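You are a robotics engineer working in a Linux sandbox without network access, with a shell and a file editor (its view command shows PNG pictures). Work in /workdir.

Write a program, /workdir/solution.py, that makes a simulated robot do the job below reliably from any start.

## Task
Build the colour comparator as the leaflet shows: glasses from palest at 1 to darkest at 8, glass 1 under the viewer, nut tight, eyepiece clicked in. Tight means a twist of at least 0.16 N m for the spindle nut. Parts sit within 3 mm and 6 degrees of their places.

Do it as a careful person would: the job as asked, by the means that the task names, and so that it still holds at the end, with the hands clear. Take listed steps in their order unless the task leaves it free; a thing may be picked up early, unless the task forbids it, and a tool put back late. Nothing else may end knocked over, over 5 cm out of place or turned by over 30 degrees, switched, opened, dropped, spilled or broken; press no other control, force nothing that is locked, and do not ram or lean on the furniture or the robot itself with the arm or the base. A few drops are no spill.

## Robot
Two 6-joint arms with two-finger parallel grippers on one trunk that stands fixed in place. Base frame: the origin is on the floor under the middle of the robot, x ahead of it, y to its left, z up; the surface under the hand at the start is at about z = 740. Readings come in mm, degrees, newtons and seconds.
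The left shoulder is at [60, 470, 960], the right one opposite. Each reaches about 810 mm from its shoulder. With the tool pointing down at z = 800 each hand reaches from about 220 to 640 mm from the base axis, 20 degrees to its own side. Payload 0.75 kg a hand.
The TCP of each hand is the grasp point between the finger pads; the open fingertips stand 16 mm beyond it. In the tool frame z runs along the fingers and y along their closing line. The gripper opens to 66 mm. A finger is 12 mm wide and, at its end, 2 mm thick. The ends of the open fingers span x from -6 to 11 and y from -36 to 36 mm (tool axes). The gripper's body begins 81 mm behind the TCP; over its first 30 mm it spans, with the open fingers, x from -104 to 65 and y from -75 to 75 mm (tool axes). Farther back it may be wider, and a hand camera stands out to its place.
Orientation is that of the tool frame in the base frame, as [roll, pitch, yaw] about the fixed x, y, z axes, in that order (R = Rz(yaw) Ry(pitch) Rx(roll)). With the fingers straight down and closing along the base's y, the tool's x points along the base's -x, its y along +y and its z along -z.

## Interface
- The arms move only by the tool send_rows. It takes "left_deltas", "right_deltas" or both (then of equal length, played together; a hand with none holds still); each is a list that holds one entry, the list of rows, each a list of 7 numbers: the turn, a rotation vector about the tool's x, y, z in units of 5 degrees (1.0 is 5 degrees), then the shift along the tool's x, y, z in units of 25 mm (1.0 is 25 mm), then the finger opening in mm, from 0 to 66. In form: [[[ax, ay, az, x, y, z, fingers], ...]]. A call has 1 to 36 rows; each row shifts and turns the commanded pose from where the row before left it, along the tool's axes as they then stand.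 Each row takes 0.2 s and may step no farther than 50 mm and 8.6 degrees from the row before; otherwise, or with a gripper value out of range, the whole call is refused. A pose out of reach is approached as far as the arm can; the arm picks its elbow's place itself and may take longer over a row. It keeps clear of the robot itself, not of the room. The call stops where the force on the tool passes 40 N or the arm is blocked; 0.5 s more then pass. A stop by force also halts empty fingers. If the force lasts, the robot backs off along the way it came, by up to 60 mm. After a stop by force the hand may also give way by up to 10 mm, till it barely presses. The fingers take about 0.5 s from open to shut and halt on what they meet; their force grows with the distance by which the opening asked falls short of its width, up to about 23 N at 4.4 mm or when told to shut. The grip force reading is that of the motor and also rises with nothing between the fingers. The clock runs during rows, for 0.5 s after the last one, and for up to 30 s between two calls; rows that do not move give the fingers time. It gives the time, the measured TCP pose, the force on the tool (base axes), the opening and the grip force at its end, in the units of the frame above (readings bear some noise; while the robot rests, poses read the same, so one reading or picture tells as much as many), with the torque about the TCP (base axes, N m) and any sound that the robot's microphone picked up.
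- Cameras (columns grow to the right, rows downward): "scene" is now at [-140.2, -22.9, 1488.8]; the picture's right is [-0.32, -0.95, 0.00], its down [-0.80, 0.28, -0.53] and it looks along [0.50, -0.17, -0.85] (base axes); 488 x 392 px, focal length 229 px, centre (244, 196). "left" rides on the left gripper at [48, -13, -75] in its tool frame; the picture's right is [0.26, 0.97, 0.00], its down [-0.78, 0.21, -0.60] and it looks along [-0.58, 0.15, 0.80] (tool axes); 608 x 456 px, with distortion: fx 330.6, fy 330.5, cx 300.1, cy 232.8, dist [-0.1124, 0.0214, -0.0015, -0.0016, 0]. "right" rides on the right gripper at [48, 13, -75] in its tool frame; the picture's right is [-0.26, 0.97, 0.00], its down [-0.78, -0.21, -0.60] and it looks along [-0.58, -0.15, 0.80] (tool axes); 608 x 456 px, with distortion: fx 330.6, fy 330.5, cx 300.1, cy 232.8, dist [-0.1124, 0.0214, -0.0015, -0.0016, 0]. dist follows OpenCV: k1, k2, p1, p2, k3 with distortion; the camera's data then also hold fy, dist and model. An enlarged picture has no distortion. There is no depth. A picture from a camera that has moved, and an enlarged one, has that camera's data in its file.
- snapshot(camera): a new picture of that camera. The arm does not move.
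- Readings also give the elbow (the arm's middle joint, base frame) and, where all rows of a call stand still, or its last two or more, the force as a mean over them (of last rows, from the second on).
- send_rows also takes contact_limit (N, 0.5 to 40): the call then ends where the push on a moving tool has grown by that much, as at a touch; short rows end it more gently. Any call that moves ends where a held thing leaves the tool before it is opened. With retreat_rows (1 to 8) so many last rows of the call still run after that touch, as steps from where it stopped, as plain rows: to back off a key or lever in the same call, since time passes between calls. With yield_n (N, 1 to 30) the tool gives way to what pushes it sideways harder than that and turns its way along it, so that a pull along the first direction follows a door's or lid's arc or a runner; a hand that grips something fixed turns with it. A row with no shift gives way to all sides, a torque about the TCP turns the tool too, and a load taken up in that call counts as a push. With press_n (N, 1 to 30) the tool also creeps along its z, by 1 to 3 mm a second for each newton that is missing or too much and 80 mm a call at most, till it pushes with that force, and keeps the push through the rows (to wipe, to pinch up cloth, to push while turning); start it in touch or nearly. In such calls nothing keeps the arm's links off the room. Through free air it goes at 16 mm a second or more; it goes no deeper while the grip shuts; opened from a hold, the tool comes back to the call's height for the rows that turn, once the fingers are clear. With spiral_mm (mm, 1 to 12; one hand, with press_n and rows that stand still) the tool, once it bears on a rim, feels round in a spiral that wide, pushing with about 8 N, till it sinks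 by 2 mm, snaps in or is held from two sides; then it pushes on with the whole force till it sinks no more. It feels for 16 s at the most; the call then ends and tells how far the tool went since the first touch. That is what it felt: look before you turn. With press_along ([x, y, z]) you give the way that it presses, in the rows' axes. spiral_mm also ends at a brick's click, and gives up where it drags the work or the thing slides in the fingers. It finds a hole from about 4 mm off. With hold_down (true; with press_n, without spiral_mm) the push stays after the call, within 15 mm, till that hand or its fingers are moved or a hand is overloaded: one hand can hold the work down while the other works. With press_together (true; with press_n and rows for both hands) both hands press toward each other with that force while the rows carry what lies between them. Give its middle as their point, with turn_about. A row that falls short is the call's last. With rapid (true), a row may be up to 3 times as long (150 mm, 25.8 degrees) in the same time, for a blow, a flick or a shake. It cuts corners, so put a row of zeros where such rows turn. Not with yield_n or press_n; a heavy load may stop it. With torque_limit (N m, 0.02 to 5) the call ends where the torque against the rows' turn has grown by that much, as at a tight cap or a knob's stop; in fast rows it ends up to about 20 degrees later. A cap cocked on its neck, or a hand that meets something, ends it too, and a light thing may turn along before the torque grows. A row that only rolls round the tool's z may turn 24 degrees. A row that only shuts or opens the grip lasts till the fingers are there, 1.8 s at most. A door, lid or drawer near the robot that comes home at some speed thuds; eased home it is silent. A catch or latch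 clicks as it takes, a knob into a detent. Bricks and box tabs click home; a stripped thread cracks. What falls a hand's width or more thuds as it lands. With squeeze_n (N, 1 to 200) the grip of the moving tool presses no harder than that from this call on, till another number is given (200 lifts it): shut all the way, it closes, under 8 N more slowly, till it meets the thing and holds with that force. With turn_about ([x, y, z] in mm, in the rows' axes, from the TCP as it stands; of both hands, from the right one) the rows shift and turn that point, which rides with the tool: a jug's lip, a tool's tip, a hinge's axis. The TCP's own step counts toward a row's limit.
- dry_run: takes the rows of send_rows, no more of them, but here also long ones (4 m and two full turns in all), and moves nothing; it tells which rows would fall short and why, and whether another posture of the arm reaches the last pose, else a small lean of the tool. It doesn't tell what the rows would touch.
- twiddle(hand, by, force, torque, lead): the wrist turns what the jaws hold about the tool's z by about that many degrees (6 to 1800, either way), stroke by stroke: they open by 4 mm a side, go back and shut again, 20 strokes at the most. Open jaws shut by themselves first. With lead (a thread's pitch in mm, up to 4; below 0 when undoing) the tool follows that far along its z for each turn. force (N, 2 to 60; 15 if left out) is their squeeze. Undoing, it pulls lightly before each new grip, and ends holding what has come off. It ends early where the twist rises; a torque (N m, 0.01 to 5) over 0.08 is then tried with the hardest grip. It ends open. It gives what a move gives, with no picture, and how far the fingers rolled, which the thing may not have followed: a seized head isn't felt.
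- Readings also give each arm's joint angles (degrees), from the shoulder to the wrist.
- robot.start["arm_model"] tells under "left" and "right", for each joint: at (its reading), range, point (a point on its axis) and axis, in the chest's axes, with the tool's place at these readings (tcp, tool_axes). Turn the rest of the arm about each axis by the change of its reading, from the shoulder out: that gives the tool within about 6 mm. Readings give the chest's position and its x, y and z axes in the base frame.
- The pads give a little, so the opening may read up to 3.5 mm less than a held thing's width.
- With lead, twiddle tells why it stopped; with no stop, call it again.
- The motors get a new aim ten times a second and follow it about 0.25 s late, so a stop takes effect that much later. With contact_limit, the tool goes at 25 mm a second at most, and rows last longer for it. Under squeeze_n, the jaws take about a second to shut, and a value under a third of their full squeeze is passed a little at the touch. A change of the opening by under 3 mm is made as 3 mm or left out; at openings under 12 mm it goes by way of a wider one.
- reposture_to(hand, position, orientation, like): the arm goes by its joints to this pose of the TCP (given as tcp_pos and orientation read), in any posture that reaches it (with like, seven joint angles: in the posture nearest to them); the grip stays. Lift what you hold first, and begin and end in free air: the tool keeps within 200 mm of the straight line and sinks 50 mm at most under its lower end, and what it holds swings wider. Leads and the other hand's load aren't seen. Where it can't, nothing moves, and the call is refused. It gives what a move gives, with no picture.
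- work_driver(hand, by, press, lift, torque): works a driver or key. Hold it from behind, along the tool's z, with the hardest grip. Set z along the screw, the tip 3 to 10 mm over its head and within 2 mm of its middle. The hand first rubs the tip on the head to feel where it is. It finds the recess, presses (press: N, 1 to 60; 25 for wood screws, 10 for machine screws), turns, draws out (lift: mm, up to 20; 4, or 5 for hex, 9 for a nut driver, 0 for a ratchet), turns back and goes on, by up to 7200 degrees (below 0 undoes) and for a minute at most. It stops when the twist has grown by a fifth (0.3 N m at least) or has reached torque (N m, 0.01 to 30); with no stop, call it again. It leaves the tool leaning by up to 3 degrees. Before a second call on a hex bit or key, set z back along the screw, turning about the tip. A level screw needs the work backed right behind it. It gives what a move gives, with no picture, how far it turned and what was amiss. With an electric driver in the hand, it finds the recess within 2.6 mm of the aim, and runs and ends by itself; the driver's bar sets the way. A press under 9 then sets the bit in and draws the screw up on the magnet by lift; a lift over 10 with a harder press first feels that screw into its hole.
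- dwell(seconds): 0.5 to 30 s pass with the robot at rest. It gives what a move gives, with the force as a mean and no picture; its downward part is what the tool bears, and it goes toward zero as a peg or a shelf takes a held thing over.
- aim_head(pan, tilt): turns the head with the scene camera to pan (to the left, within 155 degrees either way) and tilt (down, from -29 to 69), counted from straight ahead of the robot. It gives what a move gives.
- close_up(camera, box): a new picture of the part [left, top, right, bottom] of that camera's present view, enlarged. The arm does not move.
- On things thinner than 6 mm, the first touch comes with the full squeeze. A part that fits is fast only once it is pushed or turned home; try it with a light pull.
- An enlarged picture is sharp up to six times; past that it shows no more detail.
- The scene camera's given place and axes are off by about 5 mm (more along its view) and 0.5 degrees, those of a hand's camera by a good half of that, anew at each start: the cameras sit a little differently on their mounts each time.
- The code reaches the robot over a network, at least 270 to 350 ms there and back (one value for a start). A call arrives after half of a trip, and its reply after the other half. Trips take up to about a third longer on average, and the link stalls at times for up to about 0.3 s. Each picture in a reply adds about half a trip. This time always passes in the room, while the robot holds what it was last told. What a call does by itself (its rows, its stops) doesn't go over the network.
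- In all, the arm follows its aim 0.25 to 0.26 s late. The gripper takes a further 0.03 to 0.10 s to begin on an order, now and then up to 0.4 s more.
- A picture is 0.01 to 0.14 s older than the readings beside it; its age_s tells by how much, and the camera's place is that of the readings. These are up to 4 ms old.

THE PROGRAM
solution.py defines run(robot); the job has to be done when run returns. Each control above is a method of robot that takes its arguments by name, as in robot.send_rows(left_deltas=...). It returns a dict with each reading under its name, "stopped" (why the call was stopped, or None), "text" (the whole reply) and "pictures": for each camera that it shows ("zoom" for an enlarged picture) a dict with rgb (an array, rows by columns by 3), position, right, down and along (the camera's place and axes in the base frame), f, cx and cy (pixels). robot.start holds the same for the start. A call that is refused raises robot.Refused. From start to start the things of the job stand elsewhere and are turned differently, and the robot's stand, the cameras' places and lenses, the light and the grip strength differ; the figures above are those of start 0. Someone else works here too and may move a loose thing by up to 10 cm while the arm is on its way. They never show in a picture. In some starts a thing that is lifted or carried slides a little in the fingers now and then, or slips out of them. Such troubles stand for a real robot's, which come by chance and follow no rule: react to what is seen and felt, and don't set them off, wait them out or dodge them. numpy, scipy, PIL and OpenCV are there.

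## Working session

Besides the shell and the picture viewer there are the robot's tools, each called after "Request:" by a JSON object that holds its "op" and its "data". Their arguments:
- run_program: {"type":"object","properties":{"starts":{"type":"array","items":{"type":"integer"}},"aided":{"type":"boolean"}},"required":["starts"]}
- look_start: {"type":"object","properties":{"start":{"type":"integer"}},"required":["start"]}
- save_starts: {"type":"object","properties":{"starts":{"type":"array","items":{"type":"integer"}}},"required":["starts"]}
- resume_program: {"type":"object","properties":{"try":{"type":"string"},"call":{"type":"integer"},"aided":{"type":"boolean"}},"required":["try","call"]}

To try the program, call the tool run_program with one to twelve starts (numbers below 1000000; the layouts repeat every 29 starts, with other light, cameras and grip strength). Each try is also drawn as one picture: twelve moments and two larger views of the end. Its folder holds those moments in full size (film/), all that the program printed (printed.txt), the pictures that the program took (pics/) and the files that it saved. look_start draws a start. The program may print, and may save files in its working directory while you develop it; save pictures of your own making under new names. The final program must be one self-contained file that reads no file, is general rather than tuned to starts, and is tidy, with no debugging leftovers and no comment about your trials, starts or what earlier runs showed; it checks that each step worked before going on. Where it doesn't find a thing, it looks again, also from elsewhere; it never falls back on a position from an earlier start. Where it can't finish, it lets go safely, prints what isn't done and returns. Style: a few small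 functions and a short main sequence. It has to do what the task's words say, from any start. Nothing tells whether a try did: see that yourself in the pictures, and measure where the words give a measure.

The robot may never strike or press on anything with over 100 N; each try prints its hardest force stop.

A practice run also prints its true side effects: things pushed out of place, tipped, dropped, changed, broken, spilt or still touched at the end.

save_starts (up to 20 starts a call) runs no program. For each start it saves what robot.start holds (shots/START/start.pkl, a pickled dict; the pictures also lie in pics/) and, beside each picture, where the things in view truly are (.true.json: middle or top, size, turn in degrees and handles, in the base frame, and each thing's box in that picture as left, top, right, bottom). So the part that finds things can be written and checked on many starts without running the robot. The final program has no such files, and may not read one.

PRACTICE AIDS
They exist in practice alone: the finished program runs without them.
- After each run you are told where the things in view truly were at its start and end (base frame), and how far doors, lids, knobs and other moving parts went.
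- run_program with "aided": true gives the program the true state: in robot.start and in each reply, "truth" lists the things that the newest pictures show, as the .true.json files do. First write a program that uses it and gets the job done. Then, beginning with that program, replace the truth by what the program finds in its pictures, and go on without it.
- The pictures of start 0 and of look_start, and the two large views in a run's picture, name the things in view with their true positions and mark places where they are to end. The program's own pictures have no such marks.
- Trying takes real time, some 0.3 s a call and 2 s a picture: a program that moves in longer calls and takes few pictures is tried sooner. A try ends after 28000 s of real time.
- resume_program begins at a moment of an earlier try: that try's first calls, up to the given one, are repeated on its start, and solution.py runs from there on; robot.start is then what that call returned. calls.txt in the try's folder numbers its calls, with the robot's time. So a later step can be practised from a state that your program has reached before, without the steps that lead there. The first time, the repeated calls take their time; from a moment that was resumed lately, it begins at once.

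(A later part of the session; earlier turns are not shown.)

```bash
cd /workdir && cp -r src tmp/src_046 && cp solution.py tmp/sol_046.py && wc -l solution.py && python lint.py | tail -5 && tail -30 solution.py
```

```text
1759 solution.py
over 130: []
            self.inspect(self.viewer, look)
            if abs(yaw_of(self.viewer.place)) < 2 + 0.3 * look:
                return
            self.nudge(self.viewer)
        raise Trouble("the viewer does not come straight")

    def nudge(self, viewer):
        """Brings the viewer's free end to the middle between the fingers, without a squeeze that could tip it."""
        viewer.place = viewer.seat
        free_end = viewer.pose @ at(-30 - viewer.handle, 0, -6)
        worker, hand = self.choose(viewer, Room(self.parts, viewer).options(free_end, grasps_of(viewer, self.workers), 5))
        worker.close_on(viewer, hand, self.base, width=2 * viewer.radius - 1)
        worker.let_go()


def run(robot):
    job = Job(robot)
    steps = [("finding the base", job.get_bearings), ("placing the base", job.place_base)]
    after = {"wheel": ("finding cup 1", job.turn_wheel), "black": ("glass 1 under the viewer", job.turn_wheel),
             "nut": ("nut tight", job.tighten), "eyepiece": ("eyepiece clicked in", job.click)}
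    for name, part in list(job.parts.items())[1:]:
        steps.append((name + " glass" * (name in GLASSES), job.mount, part))
        if name in after:
            steps.append(after[name])
    steps.append(("viewer set straight", job.square))
    while steps and job.attempt(*steps[0][1:]):
        steps.pop(0)
    for worker in job.workers:
        job.attempt(worker.withdraw)
    print("Not done: " + ", ".join(step[0] for step in steps) if steps else "The colour comparator is built.")
```

Request:
{"op": "run_program", "data": {"starts": [108,90,115,100,101,102,103,104,105,106,107,109]}}

```text
start 108: the program ran to its end; ended at 1209 s after 720 calls; force stops 0; side effects: none; picture: runs/046_start108/film.png
truly, at the start (base frame, mm): comparator base middle [435.0, -90.0, 792.0], turned -90.0 degrees; daylight filter middle [306.0, 11.0, 746.0], turned -180.0 degrees; colour wheel middle [508.0, 215.0, 750.0], turned -66.0 degrees; white glass standard middle [350.0, 152.0, 747.0], turned -27.0 degrees; cream glass standard middle [339.0, 241.0, 747.0], turned 48.0 degrees; yellow glass standard middle [480.0, 96.0, 747.0], turned -171.0 degrees; gold glass standard middle [234.0, 354.0, 747.0], turned -61.0 degrees; orange glass standard middle [327.0, 368.0, 747.0], turned -153.0 degrees; red glass standard middle [343.0, 93.0, 747.0], turned -144.0 degrees; brown glass standard middle [323.0, -100.0, 747.0], turned 69.0 degrees; wheel cover middle [453.0, -327.0, 748.0], turned 166.0 degrees; sample cell middle [315.0, -218.0, 777.0], turned 38.0 degrees; light shield middle [543.0, -203.0, 775.0], turned -166.0 degrees; prism viewer middle [310.0, -511.0, 753.0], turned -74.0 degrees; spindle nut middle [277.0, -88.0, 748.0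], turned -171.0 degrees; eyepiece middle [321.0, -408.0, 754.0], turned -132.0 degrees
truly, at the end (base frame, mm): comparator base middle [434.0, -89.0, 792.0], turned -90.0 degrees; daylight filter middle [435.0, -91.0, 776.0], turned 147.0 degrees; colour wheel middle [435.0, -50.0, 795.0], turned -90.0 degrees; white glass standard middle [435.0, -91.0, 796.0], turned 83.0 degrees; cream glass standard middle [405.0, -78.0, 796.0], turned 103.0 degrees; yellow glass standard middle [393.0, -49.0, 796.0], turned 170.0 degrees; gold glass standard middle [404.0, -20.0, 796.0], turned 53.0 degrees; orange glass standard middle [434.0, -7.0, 796.0], turned 50.0 degrees; red glass standard middle [464.0, -19.0, 796.0], turned -157.0 degrees; brown glass standard middle [476.0, -49.0, 796.0], turned 56.0 degrees; wheel cover middle [434.0, -49.0, 812.0], turned 125.0 degrees; sample cell middle [435.0, -141.0, 800.0], turned 30.0 degrees; light shield middle [434.0, -141.0, 810.0], turned -175.0 degrees; prism viewer middle [435.0, -132.0, 848.0], turned -91.0 degrees; spindle nut middle [434.0, -49.0, 828.0], turned -154.0 degrees; eyepiece middle [435.0, -125.0, 871.0], turned -41.0 degrees
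Trouble: the filter is not where it was.
The colour comparator is built.

start 90: the program ran to its end; ended at 1252 s after 762 calls; force stops 0; side effects: none; picture: runs/046_start90/film.png
truly, at the start (base frame, mm): comparator base middle [508.0, -32.0, 792.0], turned -106.0 degrees; daylight filter middle [366.0, 119.0, 746.0], turned -74.0 degrees; colour wheel middle [526.0, 234.0, 750.0], turned 94.0 degrees; white glass standard middle [407.0, 186.0, 747.0], turned -178.0 degrees; yellow glass standard middle [325.0, 242.0, 747.0], turned 32.0 degrees; red glass standard middle [333.0, 315.0, 747.0], turned 22.0 degrees; brown glass standard middle [476.0, 374.0, 747.0], turned -106.0 degrees; black glass standard middle [437.0, 305.0, 747.0], turned -171.0 degrees; wheel cover middle [566.0, -344.0, 748.0], turned -98.0 degrees; sample cell middle [491.0, -211.0, 777.0], turned -140.0 degrees; light shield middle [354.0, -205.0, 775.0], turned -100.0 degrees; prism viewer middle [315.0, -455.0, 753.0], turned -115.0 degrees; spindle nut middle [269.0, -29.0, 748.0], turned -73.0 degrees; eyepiece middle [424.0, -465.0, 754.0], turned 24.0 degrees; colour comparator leaflet middle [734.0, -6.0, 873.0], turned -95.0 degrees
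truly, at the end (base frame, mm): comparator base middle [402.0, -23.0, 792.0], turned -63.0 degrees; daylight filter middle [403.0, -25.0, 776.0], turned -106.0 degrees; colour wheel middle [384.0, 12.0, 795.0], turned -63.0 degrees; white glass standard middle [402.0, -25.0, 796.0], turned 135.0 degrees; cream glass standard middle [370.0, -27.0, 796.0], turned -48.0 degrees; yellow glass standard middle [346.0, -6.0, 796.0], turned 10.0 degrees; gold glass standard middle [344.0, 25.0, 796.0], turned 104.0 degrees; orange glass standard middle [364.0, 50.0, 796.0], turned -52.0 degrees; red glass standard middle [396.0, 52.0, 796.0], turned -5.0 degrees; brown glass standard middle [421.0, 31.0, 796.0], turned -99.0 degrees; black glass standard middle [423.0, -1.0, 796.0], turned -79.0 degrees; wheel cover middle [384.0, 12.0, 812.0], turned -82.0 degrees; light shield middle [425.0, -70.0, 810.0], turned -83.0 degrees; prism viewer middle [421.0, -62.0, 848.0], turned -61.0 degrees; spindle nut middle [383.0, 12.0, 828.0], turned -72.0 degrees; eyepiece middle [417.0, -57.0, 871.0], turned 100.0 degrees
The colour comparator is built.

start 115: the program ran to its end; ended at 1394 s after 804 calls; force stops 1, the hardest at 40 N; side effects: none; picture: runs/046_start115/film.png
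truly, at the start (base frame, mm): comparator base middle [478.0, -29.0, 792.0], turned 4.0 degrees; daylight filter middle [299.0, -89.0, 746.0], turned -89.0 degrees; colour wheel middle [461.0, 149.0, 750.0], turned 126.0 degrees; white glass standard middle [310.0, 33.0, 747.0], turned 166.0 degrees; cream glass standard middle [582.0, 158.0, 747.0], turned 15.0 degrees; yellow glass standard middle [291.0, 163.0, 747.0], turned 145.0 degrees; gold glass standard middle [276.0, -154.0, 747.0], turned 108.0 degrees; orange glass standard middle [236.0, -55.0, 747.0], turned -13.0 degrees; red glass standard middle [281.0, 288.0, 747.0], turned 52.0 degrees; brown glass standard middle [349.0, 260.0, 747.0], turned 63.0 degrees; black glass standard middle [340.0, 99.0, 747.0], turned -151.0 degrees; wheel cover middle [507.0, -295.0, 748.0], turned -173.0 degrees; sample cell middle [292.0, -421.0, 777.0], turned 95.0 degrees; light shield middle [363.0, -198.0, 775.0], turned -105.0 degrees; prism viewer middle [338.0, -342.0, 753.0], turned -2.0 degrees; spindle nut middle [390.0, -133.0, 748.0], turned 95.0 degrees
truly, at the end (base frame, mm): comparator base middle [480.0, -27.0, 792.0], turned 3.0 degrees; daylight filter middle [482.0, -27.0, 776.0], turned -85.0 degrees; colour wheel middle [441.0, -30.0, 795.0], turned 3.0 degrees; white glass standard middle [482.0, -28.0, 796.0], turned 94.0 degrees; cream glass standard middle [472.0, -58.0, 796.0], turned -7.0 degrees; yellow glass standard middle [443.0, -72.0, 796.0], turned -168.0 degrees; gold glass standard middle [413.0, -61.0, 796.0], turned 56.0 degrees; orange glass standard middle [399.0, -32.0, 796.0], turned 42.0 degrees; red glass standard middle [409.0, -2.0, 796.0], turned 162.0 degrees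; brown glass standard middle [438.0, 12.0, 796.0], turned 127.0 degrees; black glass standard middle [468.0, 1.0, 796.0], turned -122.0 degrees; wheel cover middle [441.0, -30.0, 812.0], turned -150.0 degrees; light shield middle [533.0, -23.0, 810.0], turned -154.0 degrees; prism viewer middle [523.0, -23.0, 848.0], turned 2.0 degrees; spindle nut middle [440.0, -29.0, 828.0], turned 174.0 degrees; eyepiece middle [517.0, -23.0, 871.0], turned 5.0 degrees
Trouble: the white does not go in.
Trouble: stopped in row 19 (right hand): the force on the tool passed its limit at 40 N (the readings are from after the stop); the commanded pose is now the measured one.
The colour comparator is built.

start 100: the program ran to its end; ended at 1567 s after 897 calls; force stops 0; side effects: none; picture: runs/046_start100/film.png
truly, at the start (base frame, mm): comparator base middle [561.0, 18.0, 792.0], turned -71.0 degrees; daylight filter middle [435.0, 385.0, 746.0], turned 120.0 degrees; colour wheel middle [602.0, 273.0, 750.0], turned 85.0 degrees; white glass standard middle [356.0, 372.0, 747.0], turned 83.0 degrees; cream glass standard middle [469.0, 449.0, 747.0], turned 51.0 degrees; yellow glass standard middle [360.0, 70.0, 747.0], turned -154.0 degrees; gold glass standard middle [418.0, 126.0, 747.0], turned -144.0 degrees; orange glass standard middle [390.0, -90.0, 747.0], turned -34.0 degrees; red glass standard middle [505.0, 250.0, 747.0], turned -88.0 degrees; brown glass standard middle [287.0, 59.0, 747.0], turned 15.0 degrees; black glass standard middle [313.0, 243.0, 747.0], turned 174.0 degrees; wheel cover middle [559.0, -323.0, 748.0], turned 156.0 degrees; sample cell middle [602.0, -165.0, 777.0], turned -56.0 degrees; light shield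 middle [403.0, -342.0, 775.0], turned 161.0 degrees; prism viewer middle [393.0, -190.0, 753.0], turned -102.0 degrees; spindle nut middle [430.0, 70.0, 748.0], turned 31.0 degrees
truly, at the end (base frame, mm): comparator base middle [519.0, 106.0, 792.0], turned -72.0 degrees; daylight filter middle [520.0, 104.0, 776.0], turned 18.0 degrees; colour wheel middle [507.0, 143.0, 795.0], turned -73.0 degrees; white glass standard middle [519.0, 103.0, 796.0], turned 140.0 degrees; cream glass standard middle [488.0, 106.0, 796.0], turned -74.0 degrees; yellow glass standard middle [467.0, 131.0, 796.0], turned -135.0 degrees; gold glass standard middle [470.0, 163.0, 796.0], turned 129.0 degrees; orange glass standard middle [495.0, 183.0, 796.0], turned 24.0 degrees; red glass standard middle [527.0, 181.0, 796.0], turned -123.0 degrees; brown glass standard middle [547.0, 156.0, 796.0], turned 44.0 degrees; black glass standard middle [544.0, 124.0, 796.0], turned 46.0 degrees; wheel cover middle [507.0, 143.0, 812.0], turned -176.0 degrees; light shield middle [535.0, 56.0, 810.0], turned -152.0 degrees; prism viewer middle [533.0, 65.0, 848.0], turned -74.0 degrees; spindle nut middle [507.0, 144.0, 828.0], turned 18.0 degrees; eyepiece middle [531.0, 71.0, 871.0], turned -172.0 degrees
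The colour comparator is built.

start 101: the program ran to its end; ended at 1602 s after 986 calls; force stops 0; side effects: none; picture: runs/046_start101/film.png
truly, at the start (base frame, mm): comparator base middle [502.0, -99.0, 792.0], turned 171.0 degrees; daylight filter middle [325.0, -295.0, 746.0], turned -60.0 degrees; colour wheel middle [526.0, 102.0, 750.0], turned -88.0 degrees; white glass standard middle [617.0, 159.0, 747.0], turned 15.0 degrees; cream glass standard middle [565.0, 206.0, 747.0], turned -15.0 degrees; yellow glass standard middle [464.0, 197.0, 747.0], turned -98.0 degrees; gold glass standard middle [370.0, 70.0, 747.0], turned 103.0 degrees; orange glass standard middle [452.0, 299.0, 747.0], turned -99.0 degrees; red glass standard middle [301.0, 84.0, 747.0], turned 14.0 degrees; brown glass standard middle [398.0, 159.0, 747.0], turned -4.0 degrees; black glass standard middle [294.0, -81.0, 747.0], turned -69.0 degrees; wheel cover middle [468.0, -309.0, 748.0], turned -151.0 degrees; sample cell middle [329.0, -21.0, 777.0], turned -40.0 degrees; light shield middle [334.0, -437.0, 775.0], turned 51.0 degrees; prism viewer middle [437.0, -531.0, 753.0], turned 24.0 degrees; spindle nut middle [339.0, -212.0, 748.0], turned -26.0 degrees
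truly, at the end (base frame, mm): comparator base middle [474.0, -120.0, 792.0], turned 162.0 degrees; daylight filter middle [472.0, -119.0, 776.0], turned -78.0 degrees; colour wheel middle [512.0, -132.0, 795.0], turned 163.0 degrees; white glass standard middle [473.0, -119.0, 796.0], turned -71.0 degrees; cream glass standard middle [493.0, -95.0, 796.0], turned -22.0 degrees; yellow glass standard middle [525.0, -92.0, 796.0], turned -132.0 degrees; gold glass standard middle [549.0, -113.0, 796.0], turned -179.0 degrees; orange glass standard middle [552.0, -144.0, 796.0], turned -133.0 degrees; red glass standard middle [532.0, -169.0, 796.0], turned -20.0 degrees; brown glass standard middle [500.0, -172.0, 796.0], turned -52.0 degrees; black glass standard middle [475.0, -151.0, 796.0], turned -111.0 degrees; wheel cover middle [512.0, -132.0, 812.0], turned -179.0 degrees; light shield middle [424.0, -104.0, 810.0], turned 83.0 degrees; prism viewer middle [433.0, -107.0, 848.0], turned 161.0 degrees; spindle nut middle [512.0, -132.0, 828.0], turned 4.0 degrees; eyepiece middle [439.0, -110.0, 871.0], turned -77.0 degrees
Trouble: the black does not go in.
Trouble: the black does not go in.
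Trouble: the viewer does not sit right.
The colour comparator is built.

start 102: the program ran to its end; ended at 1359 s after 778 calls; force stops 0; side effects: none; picture: runs/046_start102/film.png
truly, at the start (base frame, mm): comparator base middle [477.0, 79.0, 792.0], turned -83.0 degrees; daylight filter middle [592.0, 8.0, 746.0], turned -123.0 degrees; colour wheel middle [550.0, 307.0, 750.0], turned 73.0 degrees; white glass standard middle [640.0, 166.0, 747.0], turned 45.0 degrees; cream glass standard middle [394.0, 360.0, 747.0], turned -55.0 degrees; yellow glass standard middle [391.0, 298.0, 747.0], turned -97.0 degrees; gold glass standard middle [606.0, 101.0, 747.0], turned -165.0 degrees; orange glass standard middle [326.0, 257.0, 747.0], turned 34.0 degrees; brown glass standard middle [345.0, 68.0, 747.0], turned -144.0 degrees; black glass standard middle [351.0, 354.0, 747.0], turned -110.0 degrees; wheel cover middle [560.0, -153.0, 748.0], turned 74.0 degrees; sample cell middle [328.0, -222.0, 777.0], turned 134.0 degrees; light shield middle [440.0, -115.0, 775.0], turned -106.0 degrees; prism viewer middle [349.0, -326.0, 753.0], turned -126.0 degrees; spindle nut middle [349.0, -163.0, 748.0], turned -115.0 degrees; eyepiece middle [494.0, -267.0, 754.0], turned -129.0 degrees
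truly, at the end (base frame, mm): comparator base middle [448.0, 98.0, 792.0], turned -71.0 degrees; daylight filter middle [449.0, 96.0, 776.0], turned -48.0 degrees; colour wheel middle [435.0, 135.0, 795.0], turned -71.0 degrees; white glass standard middle [448.0, 96.0, 796.0], turned 96.0 degrees; cream glass standard middle [416.0, 98.0, 796.0], turned -86.0 degrees; yellow glass standard middle [395.0, 122.0, 796.0], turned -127.0 degrees; gold glass standard middle [396.0, 154.0, 796.0], turned -10.0 degrees; orange glass standard middle [420.0, 175.0, 796.0], turned 34.0 degrees; red glass standard middle [452.0, 173.0, 796.0], turned 3.0 degrees; brown glass standard middle [474.0, 149.0, 796.0], turned -124.0 degrees; black glass standard middle [472.0, 117.0, 796.0], turned -75.0 degrees; wheel cover middle [435.0, 135.0, 812.0], turned 114.0 degrees; sample cell middle [464.0, 48.0, 800.0], turned -137.0 degrees; light shield middle [464.0, 48.0, 810.0], turned -56.0 degrees; prism viewer middle [461.0, 58.0, 848.0], turned -70.0 degrees; spindle nut middle [435.0, 136.0, 828.0], turned -69.0 degrees
Trouble: stopped in row 2 (left hand): the held thing left the tool; the commanded pose is now the measured one.
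The colour comparator is built.

start 103: the program ran to its end; ended at 1556 s after 871 calls; force stops 0; side effects: none; picture: runs/046_start103/film.png
truly, at the start (base frame, mm): comparator base middle [518.0, 46.0, 792.0], turned 10.0 degrees; daylight filter middle [413.0, -199.0, 746.0], turned -136.0 degrees; colour wheel middle [448.0, 336.0, 750.0], turned -12.0 degrees; white glass standard middle [374.0, 107.0, 747.0], turned 22.0 degrees; cream glass standard middle [376.0, 165.0, 747.0], turned -24.0 degrees; yellow glass standard middle [312.0, 253.0, 747.0], turned 154.0 degrees; gold glass standard middle [618.0, 243.0, 747.0], turned 11.0 degrees; orange glass standard middle [454.0, 215.0, 747.0], turned 101.0 degrees; red glass standard middle [339.0, 415.0, 747.0], turned 114.0 degrees; brown glass standard middle [298.0, -24.0, 747.0], turned -147.0 degrees; black glass standard middle [507.0, 198.0, 747.0], turned 6.0 degrees; wheel cover middle [557.0, -200.0, 748.0], turned -105.0 degrees; sample cell middle [328.0, -92.0, 777.0], turned 140.0 degrees; light shield middle [517.0, -345.0, 775.0], turned 20.0 degrees; prism viewer middle [322.0, -352.0, 753.0], turned 71.0 degrees; spindle nut middle [286.0, 156.0, 748.0], turned -165.0 degrees
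truly, at the end (base frame, mm): comparator base middle [396.0, 3.0, 792.0], turned 15.0 degrees; colour wheel middle [359.0, -8.0, 795.0], turned 14.0 degrees; white glass standard middle [399.0, 2.0, 796.0], turned 34.0 degrees; cream glass standard middle [394.0, -30.0, 796.0], turned -93.0 degrees; yellow glass standard middle [368.0, -49.0, 796.0], turned -95.0 degrees; gold glass standard middle [337.0, -44.0, 796.0], turned 21.0 degrees; orange glass standard middle [317.0, -19.0, 796.0], turned 65.0 degrees; red glass standard middle [322.0, 13.0, 796.0], turned 73.0 degrees; brown glass standard middle [348.0, 33.0, 796.0], turned -82.0 degrees; black glass standard middle [379.0, 28.0, 796.0], turned -4.0 degrees; wheel cover middle [358.0, -7.0, 812.0], turned -101.0 degrees; light shield middle [446.0, 16.0, 810.0], turned 106.0 degrees; prism viewer middle [438.0, 13.0, 848.0], turned 17.0 degrees; spindle nut middle [358.0, -7.0, 828.0], turned -85.0 degrees; eyepiece middle [431.0, 11.0, 871.0], turned -115.0 degrees; blue-capped vial middle [335.0, -845.0, 756.0], turned -86.0 degrees
The colour comparator is built.

start 104: the program ran to its end; ended at 1582 s after 926 calls; force stops 0; side effects: none; picture: runs/046_start104/film.png
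truly, at the start (base frame, mm): comparator base middle [523.0, 2.0, 792.0], turned 99.0 degrees; daylight filter middle [505.0, 261.0, 746.0], turned 134.0 degrees; colour wheel middle [557.0, 387.0, 750.0], turned -173.0 degrees; white glass standard middle [365.0, 87.0, 747.0], turned -169.0 degrees; cream glass standard middle [416.0, 152.0, 747.0], turned -74.0 degrees; yellow glass standard middle [362.0, 311.0, 747.0], turned 142.0 degrees; gold glass standard middle [419.0, 224.0, 747.0], turned -120.0 degrees; red glass standard middle [402.0, 34.0, 747.0], turned -74.0 degrees; brown glass standard middle [408.0, -101.0, 747.0], turned 104.0 degrees; black glass standard middle [495.0, 198.0, 747.0], turned -37.0 degrees; wheel cover middle [639.0, -240.0, 748.0], turned 124.0 degrees; sample cell middle [422.0, -276.0, 777.0], turned 17.0 degrees; light shield middle [308.0, -49.0, 775.0], turned -119.0 degrees; prism viewer middle [321.0, -215.0, 753.0], turned 55.0 degrees; spindle nut middle [294.0, 25.0, 748.0], turned 30.0 degrees; eyepiece middle [498.0, -210.0, 754.0], turned 34.0 degrees
truly, at the end (base frame, mm): comparator base middle [449.0, -42.0, 792.0], turned 66.0 degrees; daylight filter middle [450.0, -40.0, 776.0], turned 152.0 degrees; colour wheel middle [433.0, -78.0, 795.0], turned 66.0 degrees; white glass standard middle [450.0, -41.0, 796.0], turned 176.0 degrees; cream glass standard middle [472.0, -64.0, 796.0], turned -2.0 degrees; yellow glass standard middle [471.0, -95.0, 796.0], turned 36.0 degrees; gold glass standard middle [448.0, -118.0, 796.0], turned -167.0 degrees; orange glass standard middle [416.0, -117.0, 796.0], turned -116.0 degrees; red glass standard middle [394.0, -94.0, 796.0], turned 98.0 degrees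; brown glass standard middle [395.0, -62.0, 796.0], turned 73.0 degrees; black glass standard middle [418.0, -40.0, 796.0], turned -104.0 degrees; wheel cover middle [432.0, -79.0, 812.0], turned 69.0 degrees; light shield middle [469.0, 6.0, 810.0], turned -103.0 degrees; prism viewer middle [465.0, -3.0, 848.0], turned 65.0 degrees; spindle nut middle [432.0, -79.0, 828.0], turned 25.0 degrees; eyepiece middle [462.0, -8.0, 871.0], turned -48.0 degrees
Trouble: the red is not where it was.
Trouble: stopped in row 5 (right hand): the held thing left the tool; the commanded pose is now the measured one.
The colour comparator is built.

start 105: the program ran to its end; ended at 1682 s after 961 calls; force stops 0; side effects: none; picture: runs/046_start105/film.png
truly, at the start (base frame, mm): comparator base middle [516.0, 50.0, 792.0], turned -84.0 degrees; daylight filter middle [630.0, 111.0, 746.0], turned 30.0 degrees; colour wheel middle [575.0, 274.0, 750.0], turned -90.0 degrees; white glass standard middle [359.0, 145.0, 747.0], turned -140.0 degrees; cream glass standard middle [395.0, 255.0, 747.0], turned -118.0 degrees; yellow glass standard middle [470.0, 201.0, 747.0], turned -141.0 degrees; gold glass standard middle [476.0, 290.0, 747.0], turned -57.0 degrees; orange glass standard middle [662.0, 258.0, 747.0], turned 7.0 degrees; red glass standard middle [426.0, 387.0, 747.0], turned -4.0 degrees; brown glass standard middle [401.0, 332.0, 747.0], turned 166.0 degrees; black glass standard middle [349.0, 41.0, 747.0], turned -52.0 degrees; wheel cover middle [581.0, -199.0, 748.0], turned 22.0 degrees; sample cell middle [454.0, -119.0, 777.0], turned -58.0 degrees; light shield middle [359.0, -362.0, 775.0], turned 140.0 degrees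; prism viewer middle [407.0, -252.0, 753.0], turned -67.0 degrees; spindle nut middle [384.0, -120.0, 748.0], turned -3.0 degrees
truly, at the end (base frame, mm): comparator base middle [426.0, -63.0, 792.0], turned -65.0 degrees; daylight filter middle [427.0, -65.0, 776.0], turned -35.0 degrees; colour wheel middle [410.0, -28.0, 795.0], turned -66.0 degrees; white glass standard middle [427.0, -66.0, 796.0], turned -95.0 degrees; cream glass standard middle [394.0, -66.0, 796.0], turned -54.0 degrees; yellow glass standard middle [371.0, -44.0, 796.0], turned -179.0 degrees; gold glass standard middle [370.0, -12.0, 796.0], turned -54.0 degrees; orange glass standard middle [392.0, 11.0, 796.0], turned -137.0 degrees; red glass standard middle [424.0, 12.0, 796.0], turned 25.0 degrees; brown glass standard middle [448.0, -10.0, 796.0], turned -159.0 degrees; black glass standard middle [449.0, -42.0, 796.0], turned 88.0 degrees; wheel cover middle [409.0, -27.0, 812.0], turned 27.0 degrees; sample cell middle [448.0, -110.0, 800.0], turned -126.0 degrees; light shield middle [448.0, -110.0, 810.0], turned 165.0 degrees; prism viewer middle [445.0, -102.0, 848.0], turned -66.0 degrees; spindle nut middle [409.0, -27.0, 828.0], turned 27.0 degrees
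The colour comparator is built.

start 106: the program ran to its end; ended at 1458 s after 821 calls; force stops 0; side effects: none; picture: runs/046_start106/film.png
truly, at the start (base frame, mm): comparator base middle [459.0, -196.0, 792.0], turned 167.0 degrees; daylight filter middle [278.0, -202.0, 746.0], turned 90.0 degrees; colour wheel middle [525.0, 74.0, 750.0], turned -90.0 degrees; white glass standard middle [286.0, 259.0, 747.0], turned -167.0 degrees; cream glass standard middle [493.0, 263.0, 747.0], turned -25.0 degrees; yellow glass standard middle [289.0, 80.0, 747.0], turned 45.0 degrees; gold glass standard middle [383.0, -72.0, 747.0], turned 11.0 degrees; orange glass standard middle [336.0, -2.0, 747.0], turned 34.0 degrees; red glass standard middle [567.0, -16.0, 747.0], turned -31.0 degrees; brown glass standard middle [457.0, -72.0, 747.0], turned 117.0 degrees; black glass standard middle [396.0, 243.0, 747.0], turned -36.0 degrees; wheel cover middle [588.0, -380.0, 748.0], turned 93.0 degrees; sample cell middle [412.0, -422.0, 777.0], turned 78.0 degrees; light shield middle [415.0, -335.0, 775.0], turned 134.0 degrees; prism viewer middle [345.0, -522.0, 753.0], turned -52.0 degrees; spindle nut middle [294.0, -367.0, 748.0], turned -155.0 degrees
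truly, at the end (base frame, mm): comparator base middle [460.0, -196.0, 792.0], turned 167.0 degrees; colour wheel middle [498.0, -205.0, 795.0], turned 167.0 degrees; white glass standard middle [457.0, -196.0, 796.0], turned 162.0 degrees; cream glass standard middle [476.0, -169.0, 796.0], turned -17.0 degrees; yellow glass standard middle [507.0, -164.0, 796.0], turned 14.0 degrees; gold glass standard middle [533.0, -183.0, 796.0], turned 12.0 degrees; orange glass standard middle [539.0, -214.0, 796.0], turned 18.0 degrees; red glass standard middle [521.0, -240.0, 796.0], turned 71.0 degrees; brown glass standard middle [489.0, -246.0, 796.0], turned 105.0 degrees; black glass standard middle [463.0, -227.0, 796.0], turned -94.0 degrees; wheel cover middle [499.0, -205.0, 812.0], turned -7.0 degrees; light shield middle [410.0, -184.0, 810.0], turned 151.0 degrees; prism viewer middle [419.0, -186.0, 848.0], turned 167.0 degrees; spindle nut middle [499.0, -205.0, 828.0], turned -117.0 degrees; eyepiece middle [425.0, -187.0, 871.0], turned -64.0 degrees
Trouble: stopped in row 6 (right hand): the held thing left the tool; the commanded pose is now the measured one.
The colour comparator is built.

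start 107: the program ran to its end; ended at 1423 s after 842 calls; force stops 0; side effects: none; picture: runs/046_start107/film.png
truly, at the start (base frame, mm): comparator base middle [548.0, 50.0, 792.0], turned 85.0 degrees; daylight filter middle [409.0, 184.0, 746.0], turned -138.0 degrees; colour wheel middle [536.0, 289.0, 750.0], turned -47.0 degrees; white glass standard middle [412.0, -28.0, 747.0], turned 140.0 degrees; yellow glass standard middle [407.0, 408.0, 747.0], turned -20.0 degrees; gold glass standard middle [378.0, 359.0, 747.0], turned -40.0 degrees; orange glass standard middle [523.0, 436.0, 747.0], turned -63.0 degrees; red glass standard middle [298.0, 196.0, 747.0], turned -164.0 degrees; brown glass standard middle [419.0, 263.0, 747.0], turned 57.0 degrees; black glass standard middle [347.0, 485.0, 747.0], turned 23.0 degrees; wheel cover middle [520.0, -308.0, 748.0], turned 118.0 degrees; sample cell middle [369.0, 64.0, 777.0], turned 115.0 degrees; light shield middle [348.0, -28.0, 775.0], turned 172.0 degrees; prism viewer middle [374.0, -378.0, 753.0], turned 67.0 degrees; spindle nut middle [393.0, -85.0, 748.0], turned -98.0 degrees; eyepiece middle [408.0, -180.0, 754.0], turned 78.0 degrees
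truly, at the end (base frame, mm): comparator base middle [501.0, 152.0, 792.0], turned 60.0 degrees; daylight filter middle [501.0, 154.0, 776.0], turned 175.0 degrees; colour wheel middle [481.0, 117.0, 795.0], turned 60.0 degrees; white glass standard middle [502.0, 153.0, 796.0], turned -161.0 degrees; yellow glass standard middle [517.0, 96.0, 796.0], turned -121.0 degrees; gold glass standard middle [492.0, 77.0, 796.0], turned -85.0 degrees; orange glass standard middle [460.0, 81.0, 796.0], turned -99.0 degrees; red glass standard middle [441.0, 105.0, 796.0], turned -150.0 degrees; brown glass standard middle [445.0, 137.0, 796.0], turned 44.0 degrees; black glass standard middle [470.0, 157.0, 796.0], turned -12.0 degrees; wheel cover middle [481.0, 117.0, 812.0], turned 128.0 degrees; sample cell middle [527.0, 196.0, 800.0], turned 177.0 degrees; light shield middle [527.0, 197.0, 810.0], turned -138.0 degrees; prism viewer middle [522.0, 188.0, 848.0], turned 60.0 degrees; spindle nut middle [481.0, 117.0, 828.0], turned -128.0 degrees; eyepiece middle [518.0, 183.0, 871.0], turned 12.0 degrees
The colour comparator is built.

start 109: the program ran to its end; ended at 1697 s after 993 calls; force stops 0; side effects: none; picture: runs/046_start109/film.png
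truly, at the start (base frame, mm): comparator base middle [573.0, 32.0, 792.0], turned 166.0 degrees; daylight filter middle [572.0, 159.0, 746.0], turned -52.0 degrees; colour wheel middle [467.0, 277.0, 750.0], turned 113.0 degrees; white glass standard middle [334.0, 29.0, 747.0], turned 162.0 degrees; cream glass standard middle [398.0, 431.0, 747.0], turned 82.0 degrees; yellow glass standard middle [419.0, 506.0, 747.0], turned -35.0 degrees; gold glass standard middle [426.0, -99.0, 747.0], turned 131.0 degrees; orange glass standard middle [412.0, 93.0, 747.0], turned -66.0 degrees; red glass standard middle [679.0, 336.0, 747.0], turned -87.0 degrees; brown glass standard middle [350.0, 201.0, 747.0], turned 128.0 degrees; black glass standard middle [573.0, 319.0, 747.0], turned 4.0 degrees; wheel cover middle [537.0, -138.0, 748.0], turned -80.0 degrees; sample cell middle [684.0, -176.0, 777.0], turned -32.0 degrees; light shield middle [593.0, -264.0, 775.0], turned 9.0 degrees; prism viewer middle [405.0, -328.0, 753.0], turned -83.0 degrees; spindle nut middle [390.0, 36.0, 748.0], turned 148.0 degrees
truly, at the end (base frame, mm): comparator base middle [452.0, -72.0, 792.0], turned 141.0 degrees; daylight filter middle [451.0, -71.0, 776.0], turned -103.0 degrees; colour wheel middle [483.0, -97.0, 795.0], turned 141.0 degrees; white glass standard middle [451.0, -71.0, 796.0], turned 148.0 degrees; cream glass standard middle [480.0, -55.0, 796.0], turned -96.0 degrees; yellow glass standard middle [510.0, -64.0, 796.0], turned 106.0 degrees; gold glass standard middle [526.0, -93.0, 796.0], turned 87.0 degrees; orange glass standard middle [516.0, -124.0, 796.0], turned -76.0 degrees; red glass standard middle [488.0, -139.0, 796.0], turned -75.0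 degrees; brown glass standard middle [458.0, -130.0, 796.0], turned 114.0 degrees; black glass standard middle [442.0, -102.0, 796.0], turned -143.0 degrees; wheel cover middle [484.0, -97.0, 812.0], turned -117.0 degrees; light shield middle [412.0, -39.0, 810.0], turned 22.0 degrees; prism viewer middle [419.0, -45.0, 848.0], turned 141.0 degrees; spindle nut middle [483.0, -98.0, 828.0], turned 148.0 degrees; eyepiece middle [425.0, -49.0, 871.0], turned -49.0 degrees
The colour comparator is built.
```

```bash
cd /workdir && ls runs/046_start115 && ls runs/046_start115/film | head -20 && grep -n -i "force on the tool passed\|stopped" runs/046_start115/calls.txt | head -20; head -3 runs/046_start115/calls.txt | cut -c1-300; ls runs/046_start115/pics | wc -l
```

```text
calls.txt
film
film.png
pics
printed.txt
solution.py
00_0s.png
01_61s.png
02_118s.png
03_225s.png
04_340s.png
05_489s.png
06_604s.png
07_696s.png
08_783s.png
09_984s.png
10_1166s.png
11_1394s.png
1 1.3 s aim_head
2 4.7 s send_rows
3 9.2 s send_rows
352
```

View /workdir/runs/046_start115/film.png

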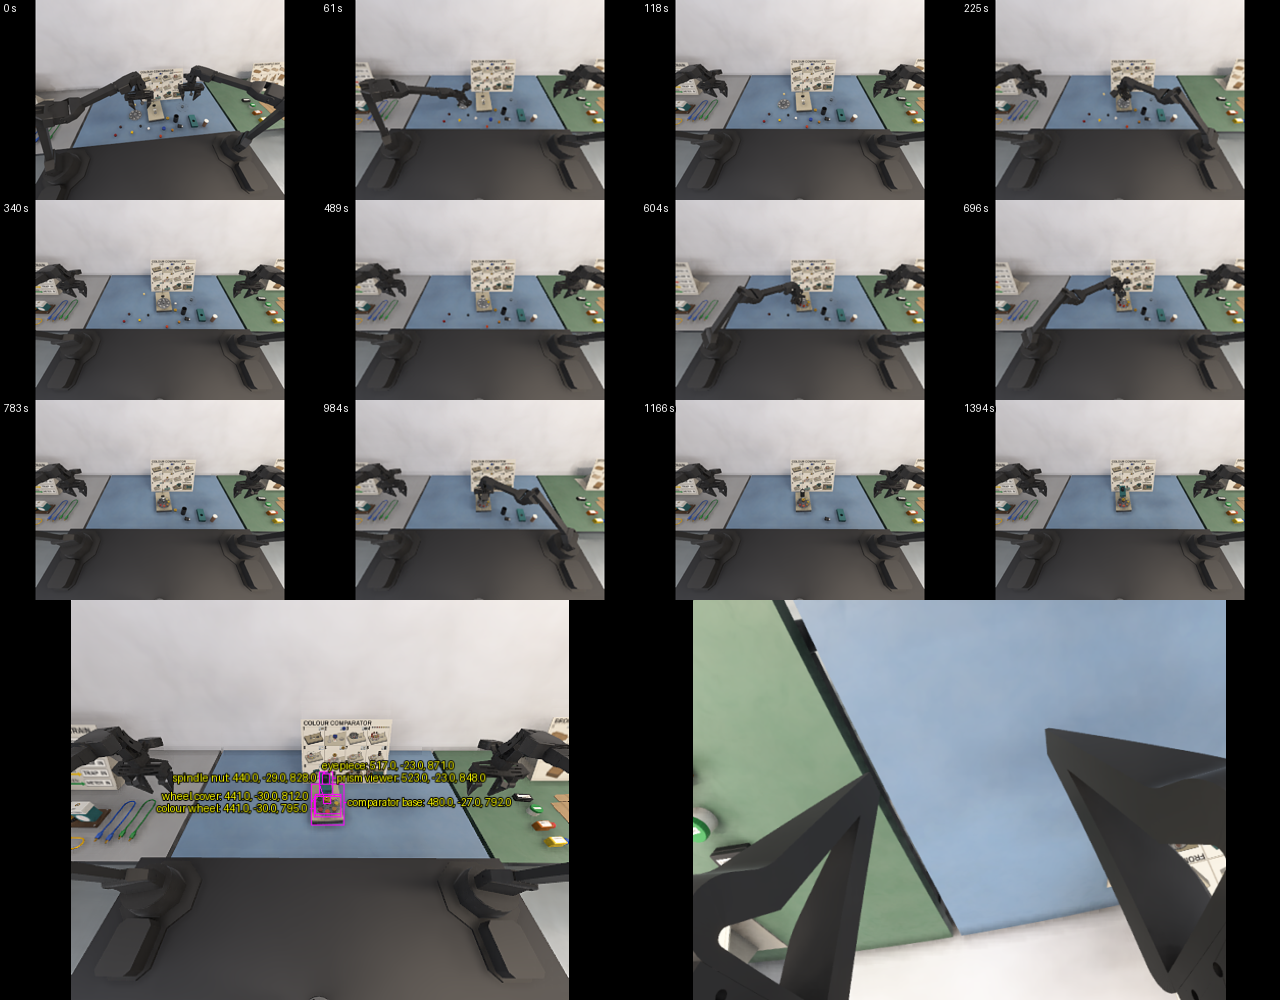

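```bash
cd /workdir && cat runs/046_start115/printed.txt; cat calls2.py | head -30; cat show.sh; cat montage.py | head -30; grep -v "send_rows$\|snapshot$\|close_up$\|aim_head$\|dry_run$" runs/046_start115/calls.txt | head -40; ls runs/046_start102/pics | tail -12; ls runs/046_start105/pics | tail -12
```

```text
Trouble: the white does not go in.
Trouble: stopped in row 19 (right hand): the force on the tool passed its limit at 40 N (the readings are from after the stop); the commanded pose is now the measured one.
The colour comparator is built.
"""calls2.py run first last: the hand's readings call by call"""
import sys; sys.path.insert(0,'/workdir')
from vis import *
C=pickle.load(open(f'runs/{sys.argv[1]}/calls.pkl','rb'))
for d in C:
    if int(sys.argv[2])<=d['n']<=int(sys.argv[3]):
        r=d['reply']; a=d['args']
        if d['name']!='send_rows': print(d['n'],d['name'],a.get('camera')); continue
        side='right' if 'right_deltas' in a else 'left'; T=readpose(r,side); rows=a[side+'_deltas'][0]
        print(d['n'],side[0],'%2d'%len(rows),'open %.0f'%rows[-1][6],T[:3,3].round(1),np.array(r[side+'_joint angles'])[[0,1,3,4,5,6]].round(1),'w',r[side+'_width'],'F',r[side+'_contact_force'],'Mz',r[side+'_moment'][2],(r['stopped'] or '')[:60],r.get('heard') or '',{k:v for k,v in a.items() if 'deltas' not in k} or '')
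#!/bin/sh
# brief log of a run
grep -v "^     lower\|^       \|^   find\|^  fit\|^CHECK" runs/$1/out.txt | cut -c1-170
import sys, cv2, numpy as np
def montage(files, out, cols=2, scale=1.0, label=True):
    ims=[cv2.imread(f) for f in files]
    h=max(i.shape[0] for i in ims); w=max(i.shape[1] for i in ims)
    rows=(len(ims)+cols-1)//cols
    M=np.zeros((rows*h,cols*w,3),np.uint8)
    for k,i in enumerate(ims):
        i=i.copy()
        if label: cv2.putText(i,'/'.join(files[k].split('/')[-3:]).replace('/pics','').replace('.png',''),(4,14),0,0.45,(0,255,255),1)
        M[(k//cols)*h:(k//cols)*h+i.shape[0],(k%cols)*w:(k%cols)*w+i.shape[1]]=i
    if scale!=1: M=cv2.resize(M,None,fx=scale,fy=scale,interpolation=cv2.INTER_CUBIC if scale>1 else cv2.INTER_AREA)
    cv2.imwrite(out,M)
if __name__=='__main__':
    montage(sys.argv[4:],sys.argv[1],int(sys.argv[2]),float(sys.argv[3]))
793_zoom.json
793_zoom.png
794_zoom.json
794_zoom.png
809_zoom.json
809_zoom.png
811_zoom.json
811_zoom.png
822_zoom.json
822_zoom.png
824_zoom.json
824_zoom.png
956_zoom.json
956_zoom.png
967_zoom.json
967_zoom.png
976_zoom.json
976_zoom.png
977_zoom.json
977_zoom.png
992_zoom.json
992_zoom.png
995_zoom.json
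995_zoom.png
```

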